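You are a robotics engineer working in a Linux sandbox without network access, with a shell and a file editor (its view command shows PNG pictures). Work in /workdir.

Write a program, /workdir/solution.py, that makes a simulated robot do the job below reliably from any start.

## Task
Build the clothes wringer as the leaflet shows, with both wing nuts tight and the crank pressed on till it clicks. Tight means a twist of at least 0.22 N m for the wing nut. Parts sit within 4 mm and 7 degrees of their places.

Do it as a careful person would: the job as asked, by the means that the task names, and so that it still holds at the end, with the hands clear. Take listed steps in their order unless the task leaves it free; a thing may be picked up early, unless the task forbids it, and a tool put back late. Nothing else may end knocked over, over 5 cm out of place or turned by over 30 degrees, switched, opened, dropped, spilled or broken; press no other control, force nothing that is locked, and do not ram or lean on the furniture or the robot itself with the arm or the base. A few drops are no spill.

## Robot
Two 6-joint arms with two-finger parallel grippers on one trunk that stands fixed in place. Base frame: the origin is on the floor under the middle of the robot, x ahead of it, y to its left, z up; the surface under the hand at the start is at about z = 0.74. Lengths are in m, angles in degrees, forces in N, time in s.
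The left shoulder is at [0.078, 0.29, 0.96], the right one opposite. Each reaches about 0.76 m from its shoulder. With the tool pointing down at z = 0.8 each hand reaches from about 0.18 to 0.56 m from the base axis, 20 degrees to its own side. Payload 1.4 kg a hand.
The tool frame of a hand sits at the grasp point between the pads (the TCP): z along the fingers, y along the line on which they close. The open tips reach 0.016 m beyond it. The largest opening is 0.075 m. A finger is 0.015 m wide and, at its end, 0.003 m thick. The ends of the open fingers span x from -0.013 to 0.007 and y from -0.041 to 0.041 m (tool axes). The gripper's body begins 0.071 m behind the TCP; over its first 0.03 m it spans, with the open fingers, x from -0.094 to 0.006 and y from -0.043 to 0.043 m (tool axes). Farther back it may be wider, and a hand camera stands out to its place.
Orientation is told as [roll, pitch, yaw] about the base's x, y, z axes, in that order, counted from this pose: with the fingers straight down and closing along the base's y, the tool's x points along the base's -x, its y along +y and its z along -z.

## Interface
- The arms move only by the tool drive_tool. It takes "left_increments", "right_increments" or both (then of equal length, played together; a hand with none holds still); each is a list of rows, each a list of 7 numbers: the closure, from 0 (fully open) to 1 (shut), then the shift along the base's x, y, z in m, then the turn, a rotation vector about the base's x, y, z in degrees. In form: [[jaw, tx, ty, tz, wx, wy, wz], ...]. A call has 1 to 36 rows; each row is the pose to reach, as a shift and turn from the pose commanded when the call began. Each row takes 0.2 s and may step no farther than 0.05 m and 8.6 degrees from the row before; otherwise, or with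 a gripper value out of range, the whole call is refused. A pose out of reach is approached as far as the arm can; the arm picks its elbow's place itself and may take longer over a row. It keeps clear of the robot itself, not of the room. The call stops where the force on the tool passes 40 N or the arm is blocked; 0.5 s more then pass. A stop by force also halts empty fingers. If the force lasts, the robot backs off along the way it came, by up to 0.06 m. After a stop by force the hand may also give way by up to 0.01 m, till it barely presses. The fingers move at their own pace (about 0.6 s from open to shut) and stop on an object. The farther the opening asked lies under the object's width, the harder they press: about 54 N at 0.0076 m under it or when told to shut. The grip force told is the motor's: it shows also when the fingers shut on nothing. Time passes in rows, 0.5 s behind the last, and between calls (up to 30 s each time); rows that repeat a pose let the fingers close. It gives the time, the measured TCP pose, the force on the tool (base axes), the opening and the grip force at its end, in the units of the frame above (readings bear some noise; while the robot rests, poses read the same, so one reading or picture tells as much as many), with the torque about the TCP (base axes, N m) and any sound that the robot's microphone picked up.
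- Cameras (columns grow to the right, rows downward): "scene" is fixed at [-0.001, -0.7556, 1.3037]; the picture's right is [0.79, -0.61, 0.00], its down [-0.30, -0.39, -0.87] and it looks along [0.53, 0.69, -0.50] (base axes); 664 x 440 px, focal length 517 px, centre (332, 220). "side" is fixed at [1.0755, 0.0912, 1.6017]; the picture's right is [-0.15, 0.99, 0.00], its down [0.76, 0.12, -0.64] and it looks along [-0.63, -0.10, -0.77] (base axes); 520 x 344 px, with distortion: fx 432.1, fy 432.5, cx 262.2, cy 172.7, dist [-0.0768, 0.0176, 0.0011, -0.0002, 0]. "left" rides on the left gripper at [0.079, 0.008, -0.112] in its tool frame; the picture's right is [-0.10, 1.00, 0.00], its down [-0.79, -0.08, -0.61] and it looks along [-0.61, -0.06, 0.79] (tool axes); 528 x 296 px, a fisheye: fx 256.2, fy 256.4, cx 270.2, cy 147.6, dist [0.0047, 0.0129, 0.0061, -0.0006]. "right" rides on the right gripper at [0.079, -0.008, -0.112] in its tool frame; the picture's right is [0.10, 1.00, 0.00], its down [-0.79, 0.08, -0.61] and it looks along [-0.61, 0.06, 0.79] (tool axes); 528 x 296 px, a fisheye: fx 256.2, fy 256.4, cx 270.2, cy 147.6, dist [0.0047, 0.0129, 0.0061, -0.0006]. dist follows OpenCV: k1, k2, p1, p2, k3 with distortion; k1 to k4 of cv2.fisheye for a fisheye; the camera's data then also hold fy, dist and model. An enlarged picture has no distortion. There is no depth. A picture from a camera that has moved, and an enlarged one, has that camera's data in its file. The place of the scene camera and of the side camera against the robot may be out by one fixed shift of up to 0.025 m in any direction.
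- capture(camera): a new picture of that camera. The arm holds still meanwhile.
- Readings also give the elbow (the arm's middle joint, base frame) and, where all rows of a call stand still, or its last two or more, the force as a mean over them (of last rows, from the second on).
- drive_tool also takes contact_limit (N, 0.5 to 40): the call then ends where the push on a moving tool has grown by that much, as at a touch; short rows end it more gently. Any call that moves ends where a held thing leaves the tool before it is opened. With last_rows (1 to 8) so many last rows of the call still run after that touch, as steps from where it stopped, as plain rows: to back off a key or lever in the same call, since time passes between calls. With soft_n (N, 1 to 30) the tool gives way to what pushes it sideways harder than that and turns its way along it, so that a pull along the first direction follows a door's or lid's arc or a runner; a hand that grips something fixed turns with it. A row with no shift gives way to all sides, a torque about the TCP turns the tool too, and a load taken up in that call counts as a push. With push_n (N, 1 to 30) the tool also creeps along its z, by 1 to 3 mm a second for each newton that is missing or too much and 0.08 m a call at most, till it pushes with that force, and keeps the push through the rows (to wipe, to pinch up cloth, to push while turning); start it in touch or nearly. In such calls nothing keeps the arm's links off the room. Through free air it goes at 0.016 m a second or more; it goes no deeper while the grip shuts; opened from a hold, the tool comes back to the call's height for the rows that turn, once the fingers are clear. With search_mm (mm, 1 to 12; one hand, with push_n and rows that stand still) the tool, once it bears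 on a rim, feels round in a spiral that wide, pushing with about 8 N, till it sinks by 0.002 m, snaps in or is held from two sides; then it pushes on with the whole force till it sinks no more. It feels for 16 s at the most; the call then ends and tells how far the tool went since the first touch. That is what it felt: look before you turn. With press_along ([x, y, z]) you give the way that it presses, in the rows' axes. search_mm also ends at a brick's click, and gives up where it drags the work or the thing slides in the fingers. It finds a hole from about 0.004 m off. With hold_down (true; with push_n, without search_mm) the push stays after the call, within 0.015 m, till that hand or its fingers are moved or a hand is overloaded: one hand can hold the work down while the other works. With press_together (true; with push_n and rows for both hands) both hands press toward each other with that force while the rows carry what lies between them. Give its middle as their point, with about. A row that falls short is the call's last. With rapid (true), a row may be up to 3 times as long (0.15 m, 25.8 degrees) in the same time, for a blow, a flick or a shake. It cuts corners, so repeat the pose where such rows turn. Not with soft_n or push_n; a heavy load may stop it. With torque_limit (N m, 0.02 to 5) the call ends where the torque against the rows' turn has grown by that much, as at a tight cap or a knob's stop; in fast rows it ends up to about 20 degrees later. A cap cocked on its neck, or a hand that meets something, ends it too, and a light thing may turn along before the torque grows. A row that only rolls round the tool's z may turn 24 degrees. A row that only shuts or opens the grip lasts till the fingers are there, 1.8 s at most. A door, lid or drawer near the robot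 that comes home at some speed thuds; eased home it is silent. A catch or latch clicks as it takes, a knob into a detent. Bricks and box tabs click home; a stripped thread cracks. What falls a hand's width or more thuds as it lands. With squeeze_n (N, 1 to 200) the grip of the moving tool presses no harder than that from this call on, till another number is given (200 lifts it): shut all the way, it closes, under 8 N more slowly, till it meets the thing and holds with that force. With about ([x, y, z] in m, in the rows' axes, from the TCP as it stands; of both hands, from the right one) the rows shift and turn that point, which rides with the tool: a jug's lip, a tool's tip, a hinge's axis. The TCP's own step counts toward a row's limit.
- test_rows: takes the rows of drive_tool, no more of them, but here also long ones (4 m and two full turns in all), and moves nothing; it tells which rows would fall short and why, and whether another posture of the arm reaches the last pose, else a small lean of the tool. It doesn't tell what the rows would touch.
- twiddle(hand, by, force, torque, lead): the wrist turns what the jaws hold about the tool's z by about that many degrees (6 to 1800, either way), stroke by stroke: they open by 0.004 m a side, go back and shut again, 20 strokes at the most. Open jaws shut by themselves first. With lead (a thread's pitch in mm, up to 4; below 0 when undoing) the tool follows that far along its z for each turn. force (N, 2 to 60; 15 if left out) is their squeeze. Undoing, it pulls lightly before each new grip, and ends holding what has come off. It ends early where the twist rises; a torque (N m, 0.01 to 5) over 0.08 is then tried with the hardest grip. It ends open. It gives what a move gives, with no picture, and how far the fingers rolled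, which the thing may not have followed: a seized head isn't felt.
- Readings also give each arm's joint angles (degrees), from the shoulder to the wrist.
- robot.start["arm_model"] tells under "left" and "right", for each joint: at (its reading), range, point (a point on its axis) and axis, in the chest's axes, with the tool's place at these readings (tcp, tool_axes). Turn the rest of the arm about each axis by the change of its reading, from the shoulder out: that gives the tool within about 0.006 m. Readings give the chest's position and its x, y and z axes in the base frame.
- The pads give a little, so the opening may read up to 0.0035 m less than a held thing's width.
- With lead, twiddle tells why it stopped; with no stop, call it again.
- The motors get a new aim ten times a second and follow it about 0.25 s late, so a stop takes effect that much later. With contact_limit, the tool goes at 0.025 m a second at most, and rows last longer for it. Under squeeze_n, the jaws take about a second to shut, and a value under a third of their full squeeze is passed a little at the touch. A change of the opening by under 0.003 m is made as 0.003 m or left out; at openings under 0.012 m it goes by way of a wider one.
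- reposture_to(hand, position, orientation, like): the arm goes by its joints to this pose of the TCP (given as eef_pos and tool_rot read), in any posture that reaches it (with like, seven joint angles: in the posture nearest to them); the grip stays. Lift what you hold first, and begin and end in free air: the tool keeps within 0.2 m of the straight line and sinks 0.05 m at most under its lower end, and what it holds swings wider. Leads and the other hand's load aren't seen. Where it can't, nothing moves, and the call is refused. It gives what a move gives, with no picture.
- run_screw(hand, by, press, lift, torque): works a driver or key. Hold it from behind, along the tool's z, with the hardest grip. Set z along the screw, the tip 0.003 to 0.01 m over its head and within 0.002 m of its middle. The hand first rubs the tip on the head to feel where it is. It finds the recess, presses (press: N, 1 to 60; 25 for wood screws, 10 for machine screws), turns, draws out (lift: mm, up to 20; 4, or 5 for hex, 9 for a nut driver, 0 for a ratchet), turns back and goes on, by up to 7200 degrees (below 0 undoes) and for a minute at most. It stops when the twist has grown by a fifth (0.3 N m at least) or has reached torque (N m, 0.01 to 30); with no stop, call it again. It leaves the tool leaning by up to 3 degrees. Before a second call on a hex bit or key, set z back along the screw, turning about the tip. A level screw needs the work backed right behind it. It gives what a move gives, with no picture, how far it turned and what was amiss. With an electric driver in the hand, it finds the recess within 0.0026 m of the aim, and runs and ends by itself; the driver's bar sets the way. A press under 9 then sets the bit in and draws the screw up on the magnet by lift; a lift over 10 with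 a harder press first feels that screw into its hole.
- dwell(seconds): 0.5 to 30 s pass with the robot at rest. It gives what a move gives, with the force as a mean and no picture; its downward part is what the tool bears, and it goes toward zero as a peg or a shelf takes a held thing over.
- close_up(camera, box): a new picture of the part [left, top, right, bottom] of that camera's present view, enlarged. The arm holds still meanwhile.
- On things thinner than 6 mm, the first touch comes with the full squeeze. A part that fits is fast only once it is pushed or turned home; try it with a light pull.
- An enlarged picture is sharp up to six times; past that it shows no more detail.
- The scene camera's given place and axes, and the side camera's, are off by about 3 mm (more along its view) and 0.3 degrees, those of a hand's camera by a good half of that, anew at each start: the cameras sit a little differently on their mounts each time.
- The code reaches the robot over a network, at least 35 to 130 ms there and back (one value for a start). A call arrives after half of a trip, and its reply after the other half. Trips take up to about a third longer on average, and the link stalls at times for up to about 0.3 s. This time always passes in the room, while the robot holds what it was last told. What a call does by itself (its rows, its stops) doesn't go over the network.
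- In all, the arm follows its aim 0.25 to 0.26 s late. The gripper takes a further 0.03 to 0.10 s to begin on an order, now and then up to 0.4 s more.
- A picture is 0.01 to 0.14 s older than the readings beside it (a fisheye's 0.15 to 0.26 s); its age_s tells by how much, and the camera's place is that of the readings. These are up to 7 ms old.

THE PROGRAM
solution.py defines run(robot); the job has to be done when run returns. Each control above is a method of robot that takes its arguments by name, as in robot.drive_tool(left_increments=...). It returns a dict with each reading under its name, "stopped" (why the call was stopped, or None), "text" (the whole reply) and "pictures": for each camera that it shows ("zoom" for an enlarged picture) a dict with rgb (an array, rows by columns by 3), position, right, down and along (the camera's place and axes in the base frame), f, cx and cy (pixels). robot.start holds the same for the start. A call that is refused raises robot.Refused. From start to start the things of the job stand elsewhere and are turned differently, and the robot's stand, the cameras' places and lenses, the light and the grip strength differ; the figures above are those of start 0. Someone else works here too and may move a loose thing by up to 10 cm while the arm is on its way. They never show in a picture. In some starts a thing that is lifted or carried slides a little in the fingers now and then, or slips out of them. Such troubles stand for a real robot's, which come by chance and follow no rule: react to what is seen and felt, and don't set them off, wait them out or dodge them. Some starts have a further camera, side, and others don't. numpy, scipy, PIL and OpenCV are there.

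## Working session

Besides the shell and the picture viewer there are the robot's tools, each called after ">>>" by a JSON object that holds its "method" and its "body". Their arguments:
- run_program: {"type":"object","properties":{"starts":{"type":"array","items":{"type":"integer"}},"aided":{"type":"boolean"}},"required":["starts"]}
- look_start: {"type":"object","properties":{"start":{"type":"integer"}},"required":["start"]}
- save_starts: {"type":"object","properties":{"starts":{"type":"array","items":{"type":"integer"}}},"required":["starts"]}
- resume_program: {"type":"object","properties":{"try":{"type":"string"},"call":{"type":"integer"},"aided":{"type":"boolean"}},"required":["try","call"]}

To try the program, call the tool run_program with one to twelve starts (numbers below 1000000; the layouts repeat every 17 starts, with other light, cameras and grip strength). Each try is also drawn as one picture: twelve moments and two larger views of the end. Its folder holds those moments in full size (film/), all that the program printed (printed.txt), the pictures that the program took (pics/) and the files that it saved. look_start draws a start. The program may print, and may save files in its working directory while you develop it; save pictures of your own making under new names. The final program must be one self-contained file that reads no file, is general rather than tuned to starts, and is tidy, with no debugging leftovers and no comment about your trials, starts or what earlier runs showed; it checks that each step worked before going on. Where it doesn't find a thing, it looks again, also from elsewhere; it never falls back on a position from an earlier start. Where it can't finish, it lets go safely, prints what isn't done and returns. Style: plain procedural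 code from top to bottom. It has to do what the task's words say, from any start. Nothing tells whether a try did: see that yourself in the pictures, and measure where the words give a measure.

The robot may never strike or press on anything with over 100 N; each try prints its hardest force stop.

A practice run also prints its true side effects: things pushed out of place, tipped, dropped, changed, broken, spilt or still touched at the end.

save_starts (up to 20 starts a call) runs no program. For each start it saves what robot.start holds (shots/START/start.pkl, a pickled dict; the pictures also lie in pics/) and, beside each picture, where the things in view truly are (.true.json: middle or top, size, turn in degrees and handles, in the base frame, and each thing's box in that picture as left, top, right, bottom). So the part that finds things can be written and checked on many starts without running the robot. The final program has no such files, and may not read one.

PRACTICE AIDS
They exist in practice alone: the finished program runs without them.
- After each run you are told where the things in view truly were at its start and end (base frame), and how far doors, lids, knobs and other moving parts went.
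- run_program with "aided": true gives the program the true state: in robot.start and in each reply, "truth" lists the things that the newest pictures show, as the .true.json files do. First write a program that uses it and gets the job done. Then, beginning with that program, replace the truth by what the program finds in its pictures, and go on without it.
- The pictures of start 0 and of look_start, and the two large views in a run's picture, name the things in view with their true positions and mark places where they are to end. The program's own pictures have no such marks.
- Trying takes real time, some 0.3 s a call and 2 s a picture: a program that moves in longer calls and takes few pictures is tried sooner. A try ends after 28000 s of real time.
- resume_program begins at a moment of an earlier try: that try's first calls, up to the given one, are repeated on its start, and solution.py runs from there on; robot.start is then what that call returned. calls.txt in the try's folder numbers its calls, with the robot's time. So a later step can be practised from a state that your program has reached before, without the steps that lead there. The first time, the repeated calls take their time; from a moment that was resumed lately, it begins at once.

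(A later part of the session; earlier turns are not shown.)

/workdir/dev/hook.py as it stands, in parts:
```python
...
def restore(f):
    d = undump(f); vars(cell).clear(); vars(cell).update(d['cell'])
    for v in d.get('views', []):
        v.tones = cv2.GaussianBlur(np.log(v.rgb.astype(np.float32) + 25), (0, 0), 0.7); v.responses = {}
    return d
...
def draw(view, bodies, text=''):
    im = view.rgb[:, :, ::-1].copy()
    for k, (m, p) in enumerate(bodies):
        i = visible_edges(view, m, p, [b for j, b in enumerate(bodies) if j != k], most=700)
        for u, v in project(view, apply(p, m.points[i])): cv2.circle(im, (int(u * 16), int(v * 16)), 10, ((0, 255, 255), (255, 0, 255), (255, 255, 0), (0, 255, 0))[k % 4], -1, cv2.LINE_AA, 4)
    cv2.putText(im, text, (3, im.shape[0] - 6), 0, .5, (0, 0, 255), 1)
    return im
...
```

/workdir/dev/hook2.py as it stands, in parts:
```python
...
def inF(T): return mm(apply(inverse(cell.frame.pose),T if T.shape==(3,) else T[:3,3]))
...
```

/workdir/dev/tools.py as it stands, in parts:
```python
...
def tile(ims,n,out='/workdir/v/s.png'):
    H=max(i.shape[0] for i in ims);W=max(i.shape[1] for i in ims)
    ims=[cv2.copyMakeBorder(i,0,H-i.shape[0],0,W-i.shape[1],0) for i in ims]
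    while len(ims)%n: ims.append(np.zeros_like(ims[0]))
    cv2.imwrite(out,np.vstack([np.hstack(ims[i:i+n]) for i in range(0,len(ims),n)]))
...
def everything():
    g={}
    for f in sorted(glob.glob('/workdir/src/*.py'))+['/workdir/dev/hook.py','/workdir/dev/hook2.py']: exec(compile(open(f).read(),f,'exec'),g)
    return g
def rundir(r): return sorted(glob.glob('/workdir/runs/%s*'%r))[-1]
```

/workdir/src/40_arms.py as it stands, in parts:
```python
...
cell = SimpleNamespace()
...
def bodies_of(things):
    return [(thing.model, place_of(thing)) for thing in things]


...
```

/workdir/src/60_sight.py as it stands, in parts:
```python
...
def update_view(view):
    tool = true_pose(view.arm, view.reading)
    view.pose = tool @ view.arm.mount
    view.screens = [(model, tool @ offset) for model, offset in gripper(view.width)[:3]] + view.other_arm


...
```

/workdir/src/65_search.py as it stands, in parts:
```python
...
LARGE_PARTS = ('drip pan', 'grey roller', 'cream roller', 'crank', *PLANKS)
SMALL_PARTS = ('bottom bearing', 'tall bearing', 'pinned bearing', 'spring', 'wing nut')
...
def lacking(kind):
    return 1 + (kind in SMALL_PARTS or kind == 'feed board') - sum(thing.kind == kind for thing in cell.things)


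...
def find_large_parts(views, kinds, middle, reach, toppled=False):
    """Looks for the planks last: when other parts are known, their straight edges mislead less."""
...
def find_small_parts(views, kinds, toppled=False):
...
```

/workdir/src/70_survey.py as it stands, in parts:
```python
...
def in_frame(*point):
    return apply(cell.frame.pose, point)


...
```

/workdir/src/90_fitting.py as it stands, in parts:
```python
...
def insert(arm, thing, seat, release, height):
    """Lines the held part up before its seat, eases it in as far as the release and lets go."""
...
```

```bash
cd /workdir && tail -n +14 $(ls -d runs/* | tail -1)/out.txt | cut -c1-170
```

```text
[39 93s]  fit l frame 0.73 n93 [ 0.7 -0.2 -0.8] [-0.1  0.2  0. ]
[42 102s]  fit l frame 0.70 n144 [-3.9 -1.9 -3.2] [-0.2  0.8 -0.1]
[45 108s]  fit l frame 0.76 n83 [3.  2.8 0.6] [0.1 0.1 0.1]
[48 118s]  fit r frame 0.73 n120 [ 0.1 -0.2 -1. ] [0.1 0.5 0.1]
[50 120s]  fit r frame 0.75 n125 [ 2.  -3.  -1.6] [-0.   0.5 -0.3]
[53 131s]  fit l frame 0.74 n59 [1.6 0.4 1.1] [ 0.   0.1 -0.1]
[55 134s]  fit l frame 0.71 n62 [ 0.2 -1.1  0.6] [-0.2  0.  -0. ]
[58 159s]  fit r frame 0.78 n21 [-1.2 -3.8 -1.8] [-0.1  0.1  0.1]
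[60 161s]  fit r frame 0.77 n111 [ 1.1 -0.3  0.7] [ 0.2 -0.3  0.1]
[64 186s]  fit l frame 0.73 n224 [-0.5  1.1 -1.9] [0.1 0.6 0.2]
[66 189s]  fit l frame 0.74 n275 [ 2.3 -0.1  2.3] [-0.2 -0.5 -0.1]
[71 208s]  fit r frame 0.74 n235 [-1.8 -0.6  1. ] [-0.1  0.7 -0.3]
[73 215s]  fit r frame 0.72 n214 [ 0.8 -1.1 -0.1] [-0.2 -0.1 -0.3]
[76 227s]  fit l frame 0.73 n167 [0.  0.5 0. ] [ 0.3 -0.1  0.1]
[78 231s]  fit l frame 0.76 n101 [-1.1 -0.7  0.2] [-0.2  0.  -0. ]
[78 231s] survey lacks []
[78 231s] == CK survey wall 266 cpu 126
[78 231s] TAKE l drip pan [-127.9  360.3   10.8] w1 tilt1 yaw-0 [49.6  0.  13. ]
[81 240s]  fit l drip pan 0.60 n253 [-11.9   9.4  10.2] [0.  0.6 1.6]
[83 242s]  fit l drip pan 0.66 n192 [ 8.6  1.3 -2.2] [-0.9 -0.5 -0.2]
[85 246s]  took 0.0 [ 0.  -0.1  0.4] [0.1 0.  0. ]
[87 247s]  fit l drip pan 0.46 n147 [-0.9  1.7 -7.1] [ 2.6 -2.5 -1.3]
[87 247s] PASS [307.8 100.  882. ] [  0. -45.   0.] tilt43 yaw3
[90 254s]  fit l drip pan 0.35 n179 [-5.1 -4.1 -0.5] [ 0.3 -1.2 -1.1]
[90 254s]  fit l drip pan 0.55 n151 [-17.6  -4.1  12.4] [-0.9 -0.2  0.2]
[90 254s] TAKE r drip pan [-274.4   93.3  164.6] w1 tilt45 yaw-1 [-49.6 -40.   13. ]
Traceback (most recent call last):
  File "solution.py", line 1936, in run
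    globals().get('experiment', _run)(robot)
    ~~~~~~~~~~~~~~~~~~~~~~~~~~~~~~~~~^^^^^^^
  File "solution.py", line 1957, in experiment
    for seat in cell.seats[:UPTO]: fill(seat)
                                   ~~~~^^^^^^
  File "solution.py", line 1913, in g
    r = f(*a, **k)
  File "solution.py", line 1854, in fill
    carry_on(held[0], seat)
    ~~~~~~~~^^^^^^^^^^^^^^^
  File "solution.py", line 1767, in carry_on
    return pass_on(arm, thing, meeting[0], takes[0])
  File "solution.py", line 1913, in g
    r = f(*a, **k)
  File "solution.py", line 1752, in pass_on
    take(taker, thing, grip)
    ~~~~^^^^^^^^^^^^^^^^^^^^
  File "solution.py", line 1913, in g
    r = f(*a, **k)
  File "solution.py", line 1689, in take
    travel(arm, tool(max(reachable, default=0.045)))
    ~~~~~~^^^^^^^^^^^^^^^^^^^^^^^^^^^^^^^^^^^^^^^^^^
  File "solution.py", line 888, in travel
    raise RuntimeError(f'no clear way for the {arm.name} arm')
RuntimeError: no clear way for the right arm
[91 256s] END wall 287 cpu 129
```

```bash
cd /workdir && head -14 runs/011_start0/out.txt | cut -c1-100; ls runs/011_start0/ov | tr '\n' ' '; cat > dev/t13.py <<'E'
import sys;sys.path.insert(0,'/workdir/dev')
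from tools import *
g=everything();globals().update(g)
d=rundir(sys.argv[1]);N=sorted(int(os.path.basename(f)[:4]) for f in glob.glob(d+'/st/0*.pkl'))[6:14]
V=[restore(d+'/st/%04d.pkl'%n)['views'][0] for n in N]
for v in V: v.arm=[a for a in cell.arms if a.name==v.arm.name][0];update_view(v)
acc=g['accept']
def show(F):
    print([(x.kind[:5],round(x.evidence),round(float(x.score),2),x.sightings,inF(x.middle).round().tolist()) for x in sorted(F,key=lambda x:-x.evidence) if x.evidence>0][:12]);acc(F)
g['accept']=show
before=[V[k] for k in(2,3,6,7)]
find_large_parts(before, ['parts board'], in_frame(-0.165, 0, 0), 0.06)
for k,side in((0,1),(4,-1)): find_large_parts(V[k:k+2],LARGE_PARTS,in_frame(-.07,.32*side,0),.17)
if len(sys.argv)>2: find_small_parts(before,SMALL_PARTS)
print([k for k in SMALL_PARTS+LARGE_PARTS if lacking(k)])
tile([cv2.resize(draw(v,bodies_of(cell.things[1:])),None,fx=.75,fy=.75,interpolation=cv2.INTER_AREA) for v in V],4)
E
python3 dev/t13.py 011
```

```text
[7 10s]  fit l frame 0.73 n177 [  4.6 -33.7  15.1] [-2.8 -0.2  0.4]
[9 14s]  fit l frame 0.72 n194 [ 3.  -0.8  0.9] [-0.4  0.   0.3]
[14 21s]  fit r frame 0.74 n189 [-2.6 -2.5 10.7] [ 2.4  1.5 -1.8]
[16 26s]  fit r frame 0.74 n207 [-0.6  1.8  1.1] [ 0.7 -0.8  0.4]
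[19 33s]  fit l frame 0.75 n66 [ 1.1 -0.4  0.1] [ 0.4 -0.1 -0.3]
[21 35s]  fit l frame 0.77 n53 [-3.9  1.9 -0.9] [0.1 0.  0.2]
[23 37s]  fit l frame 0.69 n97 [ 0.5 -1.8  2.2] [-0.2 -0.3 -0.1]
[25 39s]  fit l frame 0.74 n228 [-2.7 -1.1  1. ] [-0.4 -0.3  0.2]
[28 46s]  fit r frame 0.73 n79 [ 1.2 -0.8 -0.9] [-0.2  0.1  0.1]
[30 48s]  fit r frame 0.71 n66 [-1.  -0.4 -0.8] [-0.1  0.1 -0.1]
[32 50s]  fit r frame 0.79 n104 [ 0.5 -0.1  1.4] [ 0.2 -0.2  0.1]
[34 52s]  fit r frame 0.82 n129 [-0.6 -0.2  1.8] [-0.1 -0.3 -0. ]
[37 89s]  fit l frame 0.72 n119 [3.6 0.8 0.7] [ 0.1  0.3 -0.1]
[39 93s]  fit l frame 0.73 n93 [ 0.7 -0.2 -0.8] [-0.1  0.2  0. ]
0005.jpg 0007.jpg 0009.jpg 0012.jpg 0014.jpg 0016.jpg 0019.jpg 0021.jpg 0023.jpg 0025.jpg 0028.jpg 0030.jpg 0032.jpg 0034.jpg 0037.jpg 0039.jpg 0042.jpg 0045.jpg 0048.jpg 0050.jpg 0053.jpg 0055.jpg 0058.jpg 0060.jpg 0064.jpg 0066.jpg 0071.jpg 0073.jpg 0076.jpg 0078.jpg 0081.jpg 0083.jpg 0087.jpg 0090.jpg [('parts', 261, 0.78, 4, [-168.0, -0.0, 3.0]), ('parts', 255, 0.78, 4, [-167.0, 1.0, 2.0]), ('parts', 255, 0.78, 4, [-167.0, 1.0, 2.0]), ('parts', 230, 0.75, 4, [-168.0, -0.0, 3.0]), ('parts', 221, 0.75, 4, [-168.0, -1.0, 3.0]), ('parts', 195, 0.69, 4, [-167.0, 2.0, 2.0]), ('parts', 163, 0.63, 4, [-167.0, 42.0, 2.0]), ('parts', 158, 0.64, 4, [-167.0, 40.0, 3.0]), ('parts', 37, 0.58, 2, [-17.0, 22.0, 5.0]), ('parts', 3, 0.46, 1, [-48.0, -24.0, 3.0]), ('parts', 0, 0.0, 0, [-41.0, -21.0, 3.0])]
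[]
[('grey ', 78, 0.71, 2, [-61.0, 218.0, 26.0]), ('grey ', 78, 0.71, 2, [-59.0, 218.0, 30.0]), ('drip ', 75, 0.62, 2, [-128.0, 360.0, 12.0]), ('drip ', 74, 0.62, 2, [-128.0, 360.0, 12.0]), ('drip ', 72, 0.62, 2, [-100.0, 376.0, 6.0]), ('cream', 68, 0.7, 2, [-46.0, 218.0, 25.0]), ('cream', 68, 0.7, 2, [-46.0, 218.0, 25.0]), ('cream', 68, 0.7, 2, [-57.0, 298.0, 30.0]), ('cream', 67, 0.7, 2, [-62.0, 299.0, 27.0]), ('cream', 67, 0.7, 2, [-62.0, 299.0, 27.0]), ('cream', 67, 0.7, 2, [-58.0, 298.0, 31.0]), ('drip ', 66, 0.61, 2, [-98.0, 369.0, 15.0])]
[('feed ', 149, 0.77, 2, [-62.0, 376.0, 23.0]), ('feed ', 9, 0.64, 2, [-136.0, 378.0, 17.0])]
[]
[('bridg', 237, 0.81, 2, [-21.0, -363.0, 22.0]), ('bridg', 236, 0.81, 2, [-21.0, -363.0, 22.0]), ('feed ', 202, 0.89, 2, [-61.0, -431.0, 24.0]), ('feed ', 201, 0.89, 2, [-61.0, -431.0, 24.0]), ('feed ', 201, 0.89, 2, [-63.0, -432.0, 22.0]), ('feed ', 116, 0.9, 2, [-63.0, -432.0, 21.0]), ('feed ', 61, 0.79, 2, [-121.0, -431.0, 23.0]), ('feed ', 34, 0.79, 2, [-128.0, -432.0, 21.0]), ('feed ', 34, 0.8, 2, [-129.0, -432.0, 22.0])]
['bottom bearing', 'tall bearing', 'pinned bearing', 'spring', 'wing nut', 'feed board']
```

View /workdir/v/s.png

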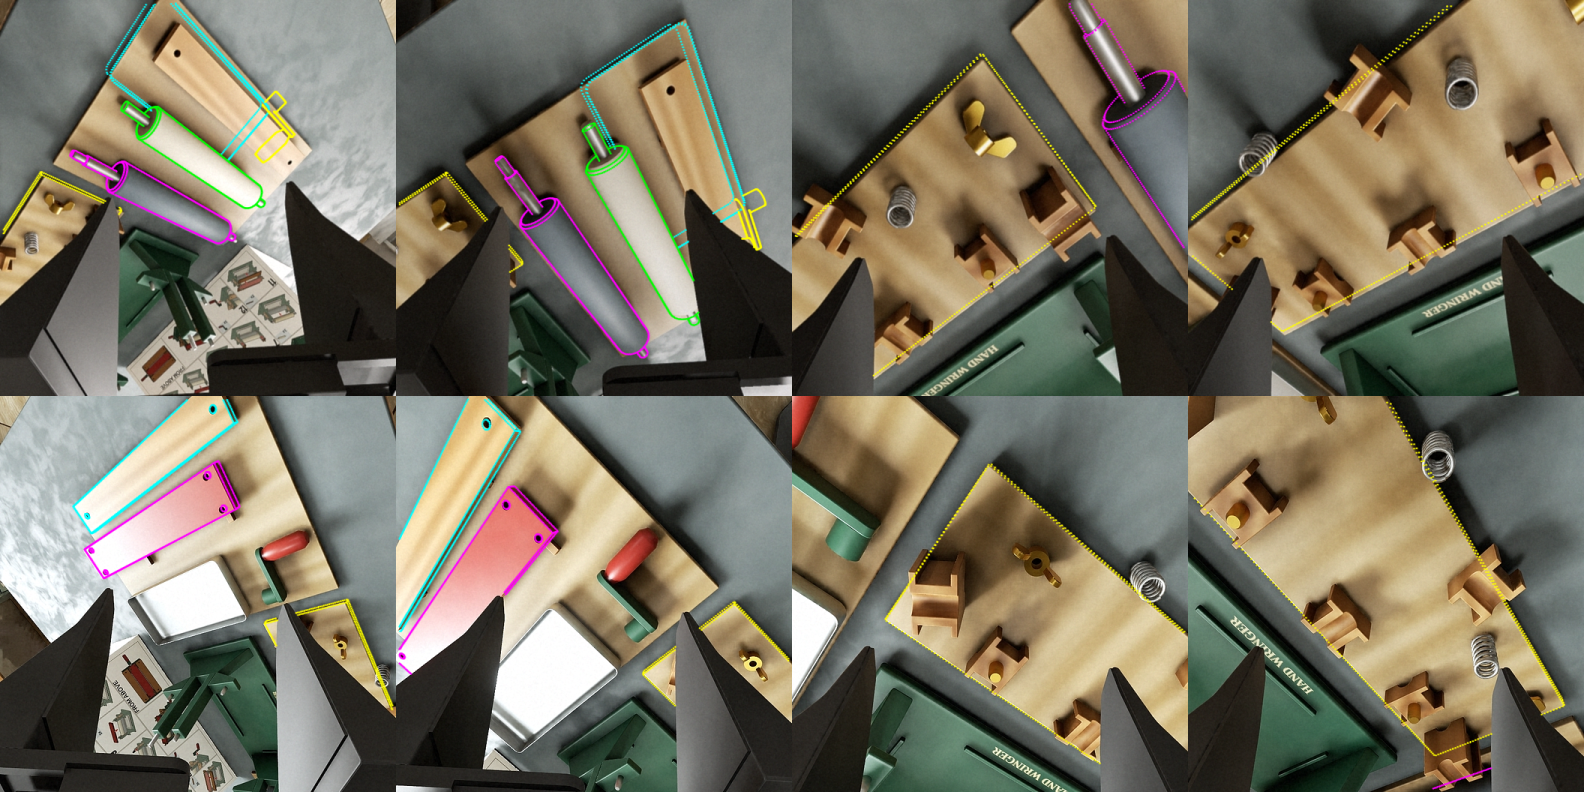

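```bash
cd /workdir && wc -l src/*.py && ls dev runs
```

```text
  195 src/10_geometry.py
  148 src/20_models.py
  186 src/30_vision.py
  196 src/40_arms.py
  179 src/50_motion.py
  141 src/60_sight.py
  203 src/65_search.py
  113 src/70_survey.py
  246 src/75_grips.py
   40 src/80_seats.py
  125 src/85_handling.py
   85 src/90_fitting.py
 1857 total
dev:
arm_err.py
arm_fit.py
armerr.pkl
build.py
cal_big.py
cal_board.py
cal_frame.py
cal_small.py
cal_spring.py
cal_spring2.py
dims.py
dims2.py
e1.py
e2.py
e3.py
e4.py
ex.py
fing.py
fing2.py
frameP.pkl
hook.py
hook2.py
kin.py
kin_.py
ov.py
play.py
sheet.py
t1.py
t10.py
t11.py
t12.py
t13.py
t2.py
t3.py
t4.py
t5.py
t6.py
t7.py
t8.py
t9.py
tools.py
tri.py
x1.py
x2.py
x3.py
x4.py

runs:
002_start0
003_start0
004_start0
005_start0
005_start6
006_start14
007_start1
008_start1
009_start1
010_start15
010_start2
010_start6
010_start7
010_start8
010_start9
011_start0
```

```bash
cd /workdir && cat src/00*.py src/10_geometry.py src/20_models.py
```

```text
"""Builds the clothes wringer of the leaflet with both arms.

Every part has a solid model. The models are fitted to the edges in the cameras' pictures, which gives the
poses of the parts and, from the frame, the true poses of the hands. Grips are chosen by reach and clearance.
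Lengths are in m (the models' drawings in mm), angles in degrees, poses are 4 x 4 matrices in the base frame.
"""
from functools import cache
from types import SimpleNamespace

import cv2
import numpy as np
from scipy.spatial import ConvexHull
from scipy.spatial.transform import Rotation

MM = 0.001
X, Y, Z = np.eye(3)


# ---------------------------------------------------------------- poses

def pose(position=(0, 0, 0), rotation=np.eye(3)):
    matrix = np.eye(4)
    matrix[:3, :3] = rotation
    matrix[:3, 3] = position
    return matrix


def rot(axis, degrees=1.0):
    return Rotation.from_rotvec(np.radians(degrees) * np.asarray(axis, float)).as_matrix()


def turn(axis, degrees=1.0):
    return pose(rotation=rot(axis, degrees))


def inverse(matrix):
    return np.linalg.inv(matrix)


def apply(matrix, points):
    """Carries a point or a list of points by a pose, or a list of points by each of many poses."""
    shift = matrix[:3, 3] if matrix.ndim == 2 else matrix[:, None, :3, 3]
    return np.asarray(points) @ np.swapaxes(matrix[..., :3, :3], -1, -2) + shift


def unit(vectors):
    return vectors / (np.linalg.norm(vectors, axis=-1, keepdims=True) + 1e-12)


def shifted(matrix, shift):
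    return pose(shift) @ matrix


def difference(target, start):
    """The shift and the rotation vector (degrees) that lead from start to target, in base axes."""
    spin = Rotation.from_matrix(target[:3, :3] @ start[:3, :3].T).as_rotvec(degrees=True)
    return target[:3, 3] - start[:3, 3], spin


def moved(start, shift, spin):
    return pose(start[:3, 3] + shift, rot(spin) @ start[:3, :3])


def gap(first, second):
    shift, spin = difference(first, second)
    return np.linalg.norm(shift), np.linalg.norm(spin)


def blend(start, target, share):
    shift, spin = difference(target, start)
    return moved(start, share * shift, share * spin)


# ---------------------------------------------------------------- solid models

def prism(outline, low, high, axis=2):
    """Corners of a convex outline drawn out along an axis."""
    return np.array([np.insert(np.array(point, float), axis, end) for point in outline for end in (low, high)])


def block(x, y, z):
    return np.array([(a, b, c) for a in x for b in y for c in z], float)


def lathe(profile, centre=(0, 0), axis=2, sides=20):
    """Corners of a convex turned shape; the profile lists (place along the axis, radius)."""
    angles = np.arange(sides) * 2 * np.pi / sides
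    return np.array([np.insert(centre + radius * np.array([np.cos(a), np.sin(a)]), axis, place)
                     for place, radius in profile for a in angles])


def depth_in(planes, points):
    """How far points lie outside a convex solid (negative inside)."""
    return (points @ planes[:, :3].T + planes[:, 3]).max(axis=-1)


def make_model(shapes, spacing=1.5, marks=()):
    """A union of convex shapes with points sampled on its edges. Marks add edges but no matter."""
    hulls = [ConvexHull(shape * MM) for shape in list(shapes) + list(marks)]
    solids = [np.unique(np.round(hull.equations, 6), axis=0) for hull in hulls[:len(shapes)]]
    rows = []
    for index, hull in enumerate(hulls):
        samples = []
        for face, neighbours in enumerate(hull.neighbors):
            for corner, other in enumerate(neighbours):
                first, second = hull.equations[face, :3], hull.equations[other, :3]
                if other < face or first @ second > 0.9995:
                    continue
                a, b = hull.points[np.delete(hull.simplices[face], corner)]
                length = np.linalg.norm(b - a)
                count = max(1, round(length / (spacing * MM)))
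                for share in (np.arange(count) + 0.5) / count:
                    samples.append([*(a + share * (b - a)), *(b - a) / length, *first, *second, length / count])
        samples = np.array(samples)
        points, first, second = samples[:, :3], samples[:, 6:9], samples[:, 9:12]
        sharp = (first * second).sum(1) < 0.85
        covered = np.zeros((3, len(points)), bool)
        for probe, way in enumerate((first + second, first - second, second - first)):
            for planes in solids[:index] + solids[index + 1:] if index < len(solids) else ():
                covered[probe] |= depth_in(planes, points + 0.3 * MM * unit(way)) < 0
        keep = np.where(sharp, covered.sum(0) % 2 == 0, ~covered[0])
        rows.append(np.column_stack([samples, sharp])[keep])
    rows = np.vstack(rows)
    corners = [hull.points[hull.vertices] for hull in hulls[:len(shapes)]]
    middles = np.array([(c.min(0) + c.max(0)) / 2 for c in corners])
    everything = np.vstack(corners)
    outline = np.vstack([everything, rows[:, :3]])
    outline = outline[np.unique(np.round(outline / (2 * spacing * MM)), axis=0, return_index=True)[1]]
    return SimpleNamespace(
        points=rows[:, :3], tangents=rows[:, 3:6], first=rows[:, 6:9], second=rows[:, 9:12],
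        lengths=rows[:, 12], sharp=rows[:, 13] > 0, solids=solids, middles=middles, outline=outline, pieces=corners, holes=(),
        corners=everything[ConvexHull(everything).vertices], boxes=np.array([(c.min(0), c.max(0)) for c in corners]),
        radii=np.array([np.linalg.norm(c - m, axis=1).max() for c, m in zip(corners, middles)]),
        centre=(everything.min(0) + everything.max(0)) / 2, size=np.linalg.norm(np.ptp(everything, axis=0)) / 2)


def hidden(model, eye, points):
    """Which of the points the model hides from the eye, all in the model's frame."""
    result = np.zeros(len(points), bool)
    rays = eye - points
    lengths = (rays * rays).sum(1)
    for planes, middle, radius in zip(model.solids, model.middles, model.radii):
        share = np.clip(((middle - points) * rays).sum(1) / lengths, 0, 1)
        near = np.flatnonzero(~result & (((points + share[:, None] * rays - middle) ** 2).sum(1) < radius ** 2))
        if len(near):
            height = points[near] @ planes[:, :3].T + planes[:, 3] + 0.15 * MM
            slope = rays[near] @ planes[:, :3].T + 1e-12
            crossing = -height / slope
            result[near] = np.where(slope < 0, crossing, 0).max(1).clip(0) < np.where(slope > 0, crossing, 1).min(1)
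    return result


def screened(bodies, eye, points):
    """Which of the points any of the bodies, a list of (model, pose), hides from the eye."""
    result = np.zeros(len(points), bool)
    for model, place in bodies:
        back = inverse(place)
        result[~result] = hidden(model, apply(back, eye), apply(back, points[~result]))
    return result


def distances(model, points, cap):
    """How far points lie from the model, up to the cap, all in the model's frame."""
    flat = points.reshape(-1, 3)
    result = np.full(len(flat), cap)
    near = np.arange(len(flat))
    for axis, (low, high) in enumerate(zip(model.boxes[:, 0].min(0), model.boxes[:, 1].max(0))):
        near = near[np.abs(flat[near, axis] - (low + high) / 2) < (high - low) / 2 + cap]
    columns = flat[near].T.copy()
    for planes, (low, high) in zip(model.solids, model.boxes) if len(near) else ():
        inside = near[((columns > low[:, None] - cap) & (columns < high[:, None] + cap)).all(0)]
        if len(inside):
            result[inside] = np.minimum(result[inside], depth_in(planes, flat[inside]))
    return result.reshape(points.shape[:-1])


def clearance(movers, places, obstacles, cap=0.012):
    """The least distance, up to the cap, between the movers at each of their places and the obstacles.

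    Movers and obstacles are lists of (model, pose); the movers' poses are relative to the places.
    """
    result = np.full(len(places), cap)
    for model, offset in movers:
        poses = places @ offset
        centres = apply(poses, model.centre[None])[:, 0]
        for other, place in obstacles:
            local = apply(inverse(place), centres)[:, None]
            apart = np.maximum(other.boxes[:, 0] - local, local - other.boxes[:, 1]).clip(0)
            near = np.flatnonzero((np.linalg.norm(apart, axis=2).min(1) < model.size + cap) & (result > -2 * MM))
            for some in np.array_split(near, len(near) // 300 + 1) if len(near) else ():
                relative = inverse(place) @ poses[some]
                ours = distances(other, apply(relative, model.outline), cap).min(1)
                theirs = distances(model, apply(inverse(relative), other.outline), cap).min(1)
                result[some] = np.minimum.reduce([result[some], ours, theirs])
    return result


# ---------------------------------------------------------------- the parts, drawn in mm

def frame_model():
    """Origin under the middle of the base, x away from the robot, the rollers along y."""
    shapes = [block((-75, 75), (-150, 150), (0, 10))]
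    for side in (1, -1):
        cheek = (side * 117.15, side * 134.85)
        shapes.append(prism([(-66, 10), (66, 10), (28.2, 67), (-28.2, 67)], *cheek, axis=1))
        shapes.append(block((side * 52.8, side * 56.2), (-60.5, 60.5), (10, 13.8)))
        shapes.append(block((-29.5, 29.5), (side * 102.8, side * 106.2), (10, 13.8)))
        for way in (1, -1):
            shapes.append(block((way * 14.4, way * 27.1), cheek, (67, 184)))
            shapes.append(prism([(way * 27.1, 65), (way * 27.1, 96), (way * 75.4, 96), (way * 75.4, 89)], *cheek, axis=1))
            shapes.append(lathe([(96, 2.7), (108, 2.7), (111, 1.6)], (way * 56.5, side * 126), sides=14))
            stud = [(184, 2.9), (205, 2.9), (205.8, 2.3)] if side != way else [(184, 2.95), (193, 2.95), (196, 1.8)]
            shapes.append(lathe(stud, (way * 20.7, side * 126), sides=14))
    return make_model(shapes)


def bearing_model(height, groove_above, groove_below, extra=()):
    """Origin under the middle, the shaft's grooves along y."""
    arc = np.linspace(0, np.pi, 9)
    xs, cuts = np.r_[-12.1, -6.8 * np.cos(arc), 12.1], np.r_[0, 6.8 * np.sin(arc), 0]
    shapes = [prism([(xs[k], z) for k in (n, n + 1) for z in (groove_below * cuts[k], height - groove_above * cuts[k])],
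                    -13.5, 13.5, axis=1) for n in range(len(xs) - 1)]
    shapes += [block((a * 12.1, a * 18.9), (b * 9.8, b * 13.5), (0, height)) for a in (1, -1) for b in (1, -1)]
    return make_model(shapes + list(extra), 1.0)


def roller_model(with_crank_end):
    """Origin in the middle, the axis along y, the crank's end at -y."""
    shapes = [lathe([(-110, 19.5), (-107.5, 22), (107.5, 22), (110, 19.5)], axis=1, sides=28),
              lathe([(-152.7 if with_crank_end else -142, 6.1), (142, 6.1)], axis=1)]
    if with_crank_end:
        shapes.append(lathe([(-170, 3.5), (-167.6, 4.65), (-152.7, 4.65)], axis=1))
    return make_model(shapes)


def plank_model(width, thickness, holes):
    """Origin under the middle, the length along y."""
    marks = [lathe([(thickness - 0.1, 3.7), (thickness, 3.7)], (x, y), sides=16) for x in holes for y in (126, -126)]
    model = make_model([block((-width / 2, width / 2), (-140, 140), (0, thickness))], marks=marks)
    model.holes = block(holes, (126, -126), (thickness,)) * MM
    return model


def pan_model():
    """Origin under the middle, the length along y."""
    ring = np.array([(a * 42 + 8 * np.cos(t), b * 92 + 8 * np.sin(t))
                     for quarter, (a, b) in enumerate(((1, 1), (-1, 1), (-1, -1), (1, -1)))
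                     for t in (quarter + np.linspace(0, 1, 5)) * np.pi / 2])
    inner = ring * (49.2 / 50, 99.2 / 100)
    walls = [prism([ring[k - 1], ring[k], inner[k], inner[k - 1]], 1, 22) for k in range(len(ring))]
    return make_model(walls + [prism(ring, 0, 1)], 2.5)


def spring_model():
    """Origin under the middle, the axis along z. Its edges are those of the wire; a core hides the far side."""
    def normal(turns, around):
        angle = 2 * np.pi * turns
        return np.column_stack([np.cos(angle) * np.cos(around), np.sin(angle) * np.cos(around), np.sin(around)])

    def surface(turns, around):
        height = np.interp(turns, (0, 0.72, 6.28, 7), (1.1, 1.2, 29.4, 29.5))
        return MM * (7.1 * normal(turns, 0 * around) + np.outer(height, Z) + 1.2 * normal(turns, around))

    rows = []
    for arounds, along, across, length in ((np.arange(12) / 2, 0, 0.25, 1.2), (np.arange(-2, 3) / 2, 1 / 72, 0, 1.2)):
        turns, around = (grid.ravel() for grid in np.meshgrid(np.arange(0, 7, 1 / 36), arounds * np.pi / 3))
        step = along, across * np.pi / 3
        points = surface(turns, around)
        rows.append(np.column_stack([points, unit(surface(turns + step[1] / 100, around + step[0]) - points),
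                                     normal(turns - step[0], around - step[1]), normal(turns + step[0], around + step[1]),
                                     np.full(len(points), length * MM)]))
    rows = np.vstack(rows)
    model = make_model([lathe([(0, 8.3), (30.6, 8.3)])], 1.0)
    model.points, model.tangents, model.first, model.second = np.split(rows[:, :12], 4, axis=1)
    model.lengths, model.sharp = rows[:, 12], np.zeros(len(rows), bool)
    model.solids = make_model([lathe([(2.5, 5.6), (28, 5.6)])]).solids
    return model


def nut_model():
    """Origin under the hub, the axis along z, the wings along x."""
    wing = [(6.4, 2.3), (17.5, 9.2), (17.8, 12), (17.7, 19), (15.5, 20.9), (11.2, 20.5), (5.9, 9.8)]
    shapes = [prism([(way * x, z) for x, z in wing], -2, 2, axis=1) for way in (1, -1)]
    return make_model(shapes + [lathe([(0, 7.8), (11, 7.8)], sides=24)], 0.7, [lathe([(-0.05, 3.3), (11.05, 3.3)], sides=16)])


def crank_model():
    """Origin at the bottom of the socket, which opens toward +y; the arm hangs along -z."""
    plate = np.vstack([lathe([(-5.6, 10.5), (0, 10.5)], (0, z), axis=1) for z in (0, -55.5)])
    hub = lathe([(0, 10.5), (18.6, 10.5)], axis=1)
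    handle = lathe([(-5.6, 6.3), (-17.3, 11.1), (-51.6, 11.1), (-61, 9.3)], (0, -55.5), axis=1)
    return make_model([plate, hub, handle], 1.0, [lathe([(18.5, 5.2), (18.6, 5.2)], axis=1)])


def finger_model(side):
    """In tool axes, with the pad's face at y = 0."""
    sections = [(16, 6.5, -0.3, 0, 1.9), (4, 6.8, -10.6, 0, 4.3), (-10, 7.2, -23.7, 0.6, 6.3),
                (-25, 7.6, -37, 1.4, 11.1), (-40, 8, -48.2, 2.2, 17.2), (-52, 8.4, -69.1, 2.8, 22.1),
                (-62, 8.6, -93.7, 3.3, 22.5), (-71, 8.6, -93.7, 3.3, 22.5)]
    rings = [block((front, back), (side * inner, side * outer), (z,)) for z, front, back, inner, outer in sections]
    return make_model([np.vstack(pair) for pair in zip(rings, rings[1:])], 1.2)


def hand_model():
    """The gripper behind its fingers, in tool axes."""
    return make_model([block((-92, 7), (-44, 44), (-88, -65)), lathe([(-195, 30), (-88, 30)], (-44, 0), sides=10),
                       block((-100, -70), (-17, 17), (-122, -88))], 2.5)


def camera_model():
    """A hand's camera on its stalk, in tool axes."""
    return make_model([block((-16, 70), (-12, 12), (-126, -114)),
                       prism([(63, -121), (83, -105.5), (98, -125), (78, -140.5)], -21, 21, axis=1)], 2.5)


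def stand_model():
    """The robot's platform, its mast and the feet of its arms, in the base frame."""
    feet = [lathe([(890, 55), (1030, 55)], (65, y), sides=8) for y in (300, -300)]
    return make_model([block((-100, 145), (-450, 450), (810, 895)), block((-100, 20), (-50, 50), (895, 1500)), *feet], 8)


FRAME = frame_model()
FINGERS = {side: finger_model(side) for side in (1, -1)}
HAND = hand_model()
CAMERA = camera_model()
STAND = stand_model()
WRIST = make_model([block((-36, 62), (-36, 36), (-38, 110))], 5)
FOREARM = make_model([block((-35, 75), (-36, 36), (-35, 225))], 6)
LEAFLET = make_model([block((115, 300), (-230, 230), (0, 330))], 10)
MODELS = {
    'drip pan': pan_model(),
    'bottom bearing': bearing_model(20, 1, 0),
    'tall bearing': bearing_model(45, 1, 1),
    'pinned bearing': bearing_model(18, 0, 1, [lathe([(18, 5), (28.8, 5), (32, 3.6)])]),
    'grey roller': roller_model(True),
    'cream roller': roller_model(False),
    'spring': spring_model(),
    'bridge': plank_model(56, 12, (20.7, -20.7)),
    'feed board': plank_model(46, 10, (0,)),
    'wing nut': nut_model(),
    'crank': crank_model(),
    'parts board': make_model([block((-60, 60), (-166, 166), (0, 8))], 2.5),
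}cat: 'src/00*.py': No such file or directory
```

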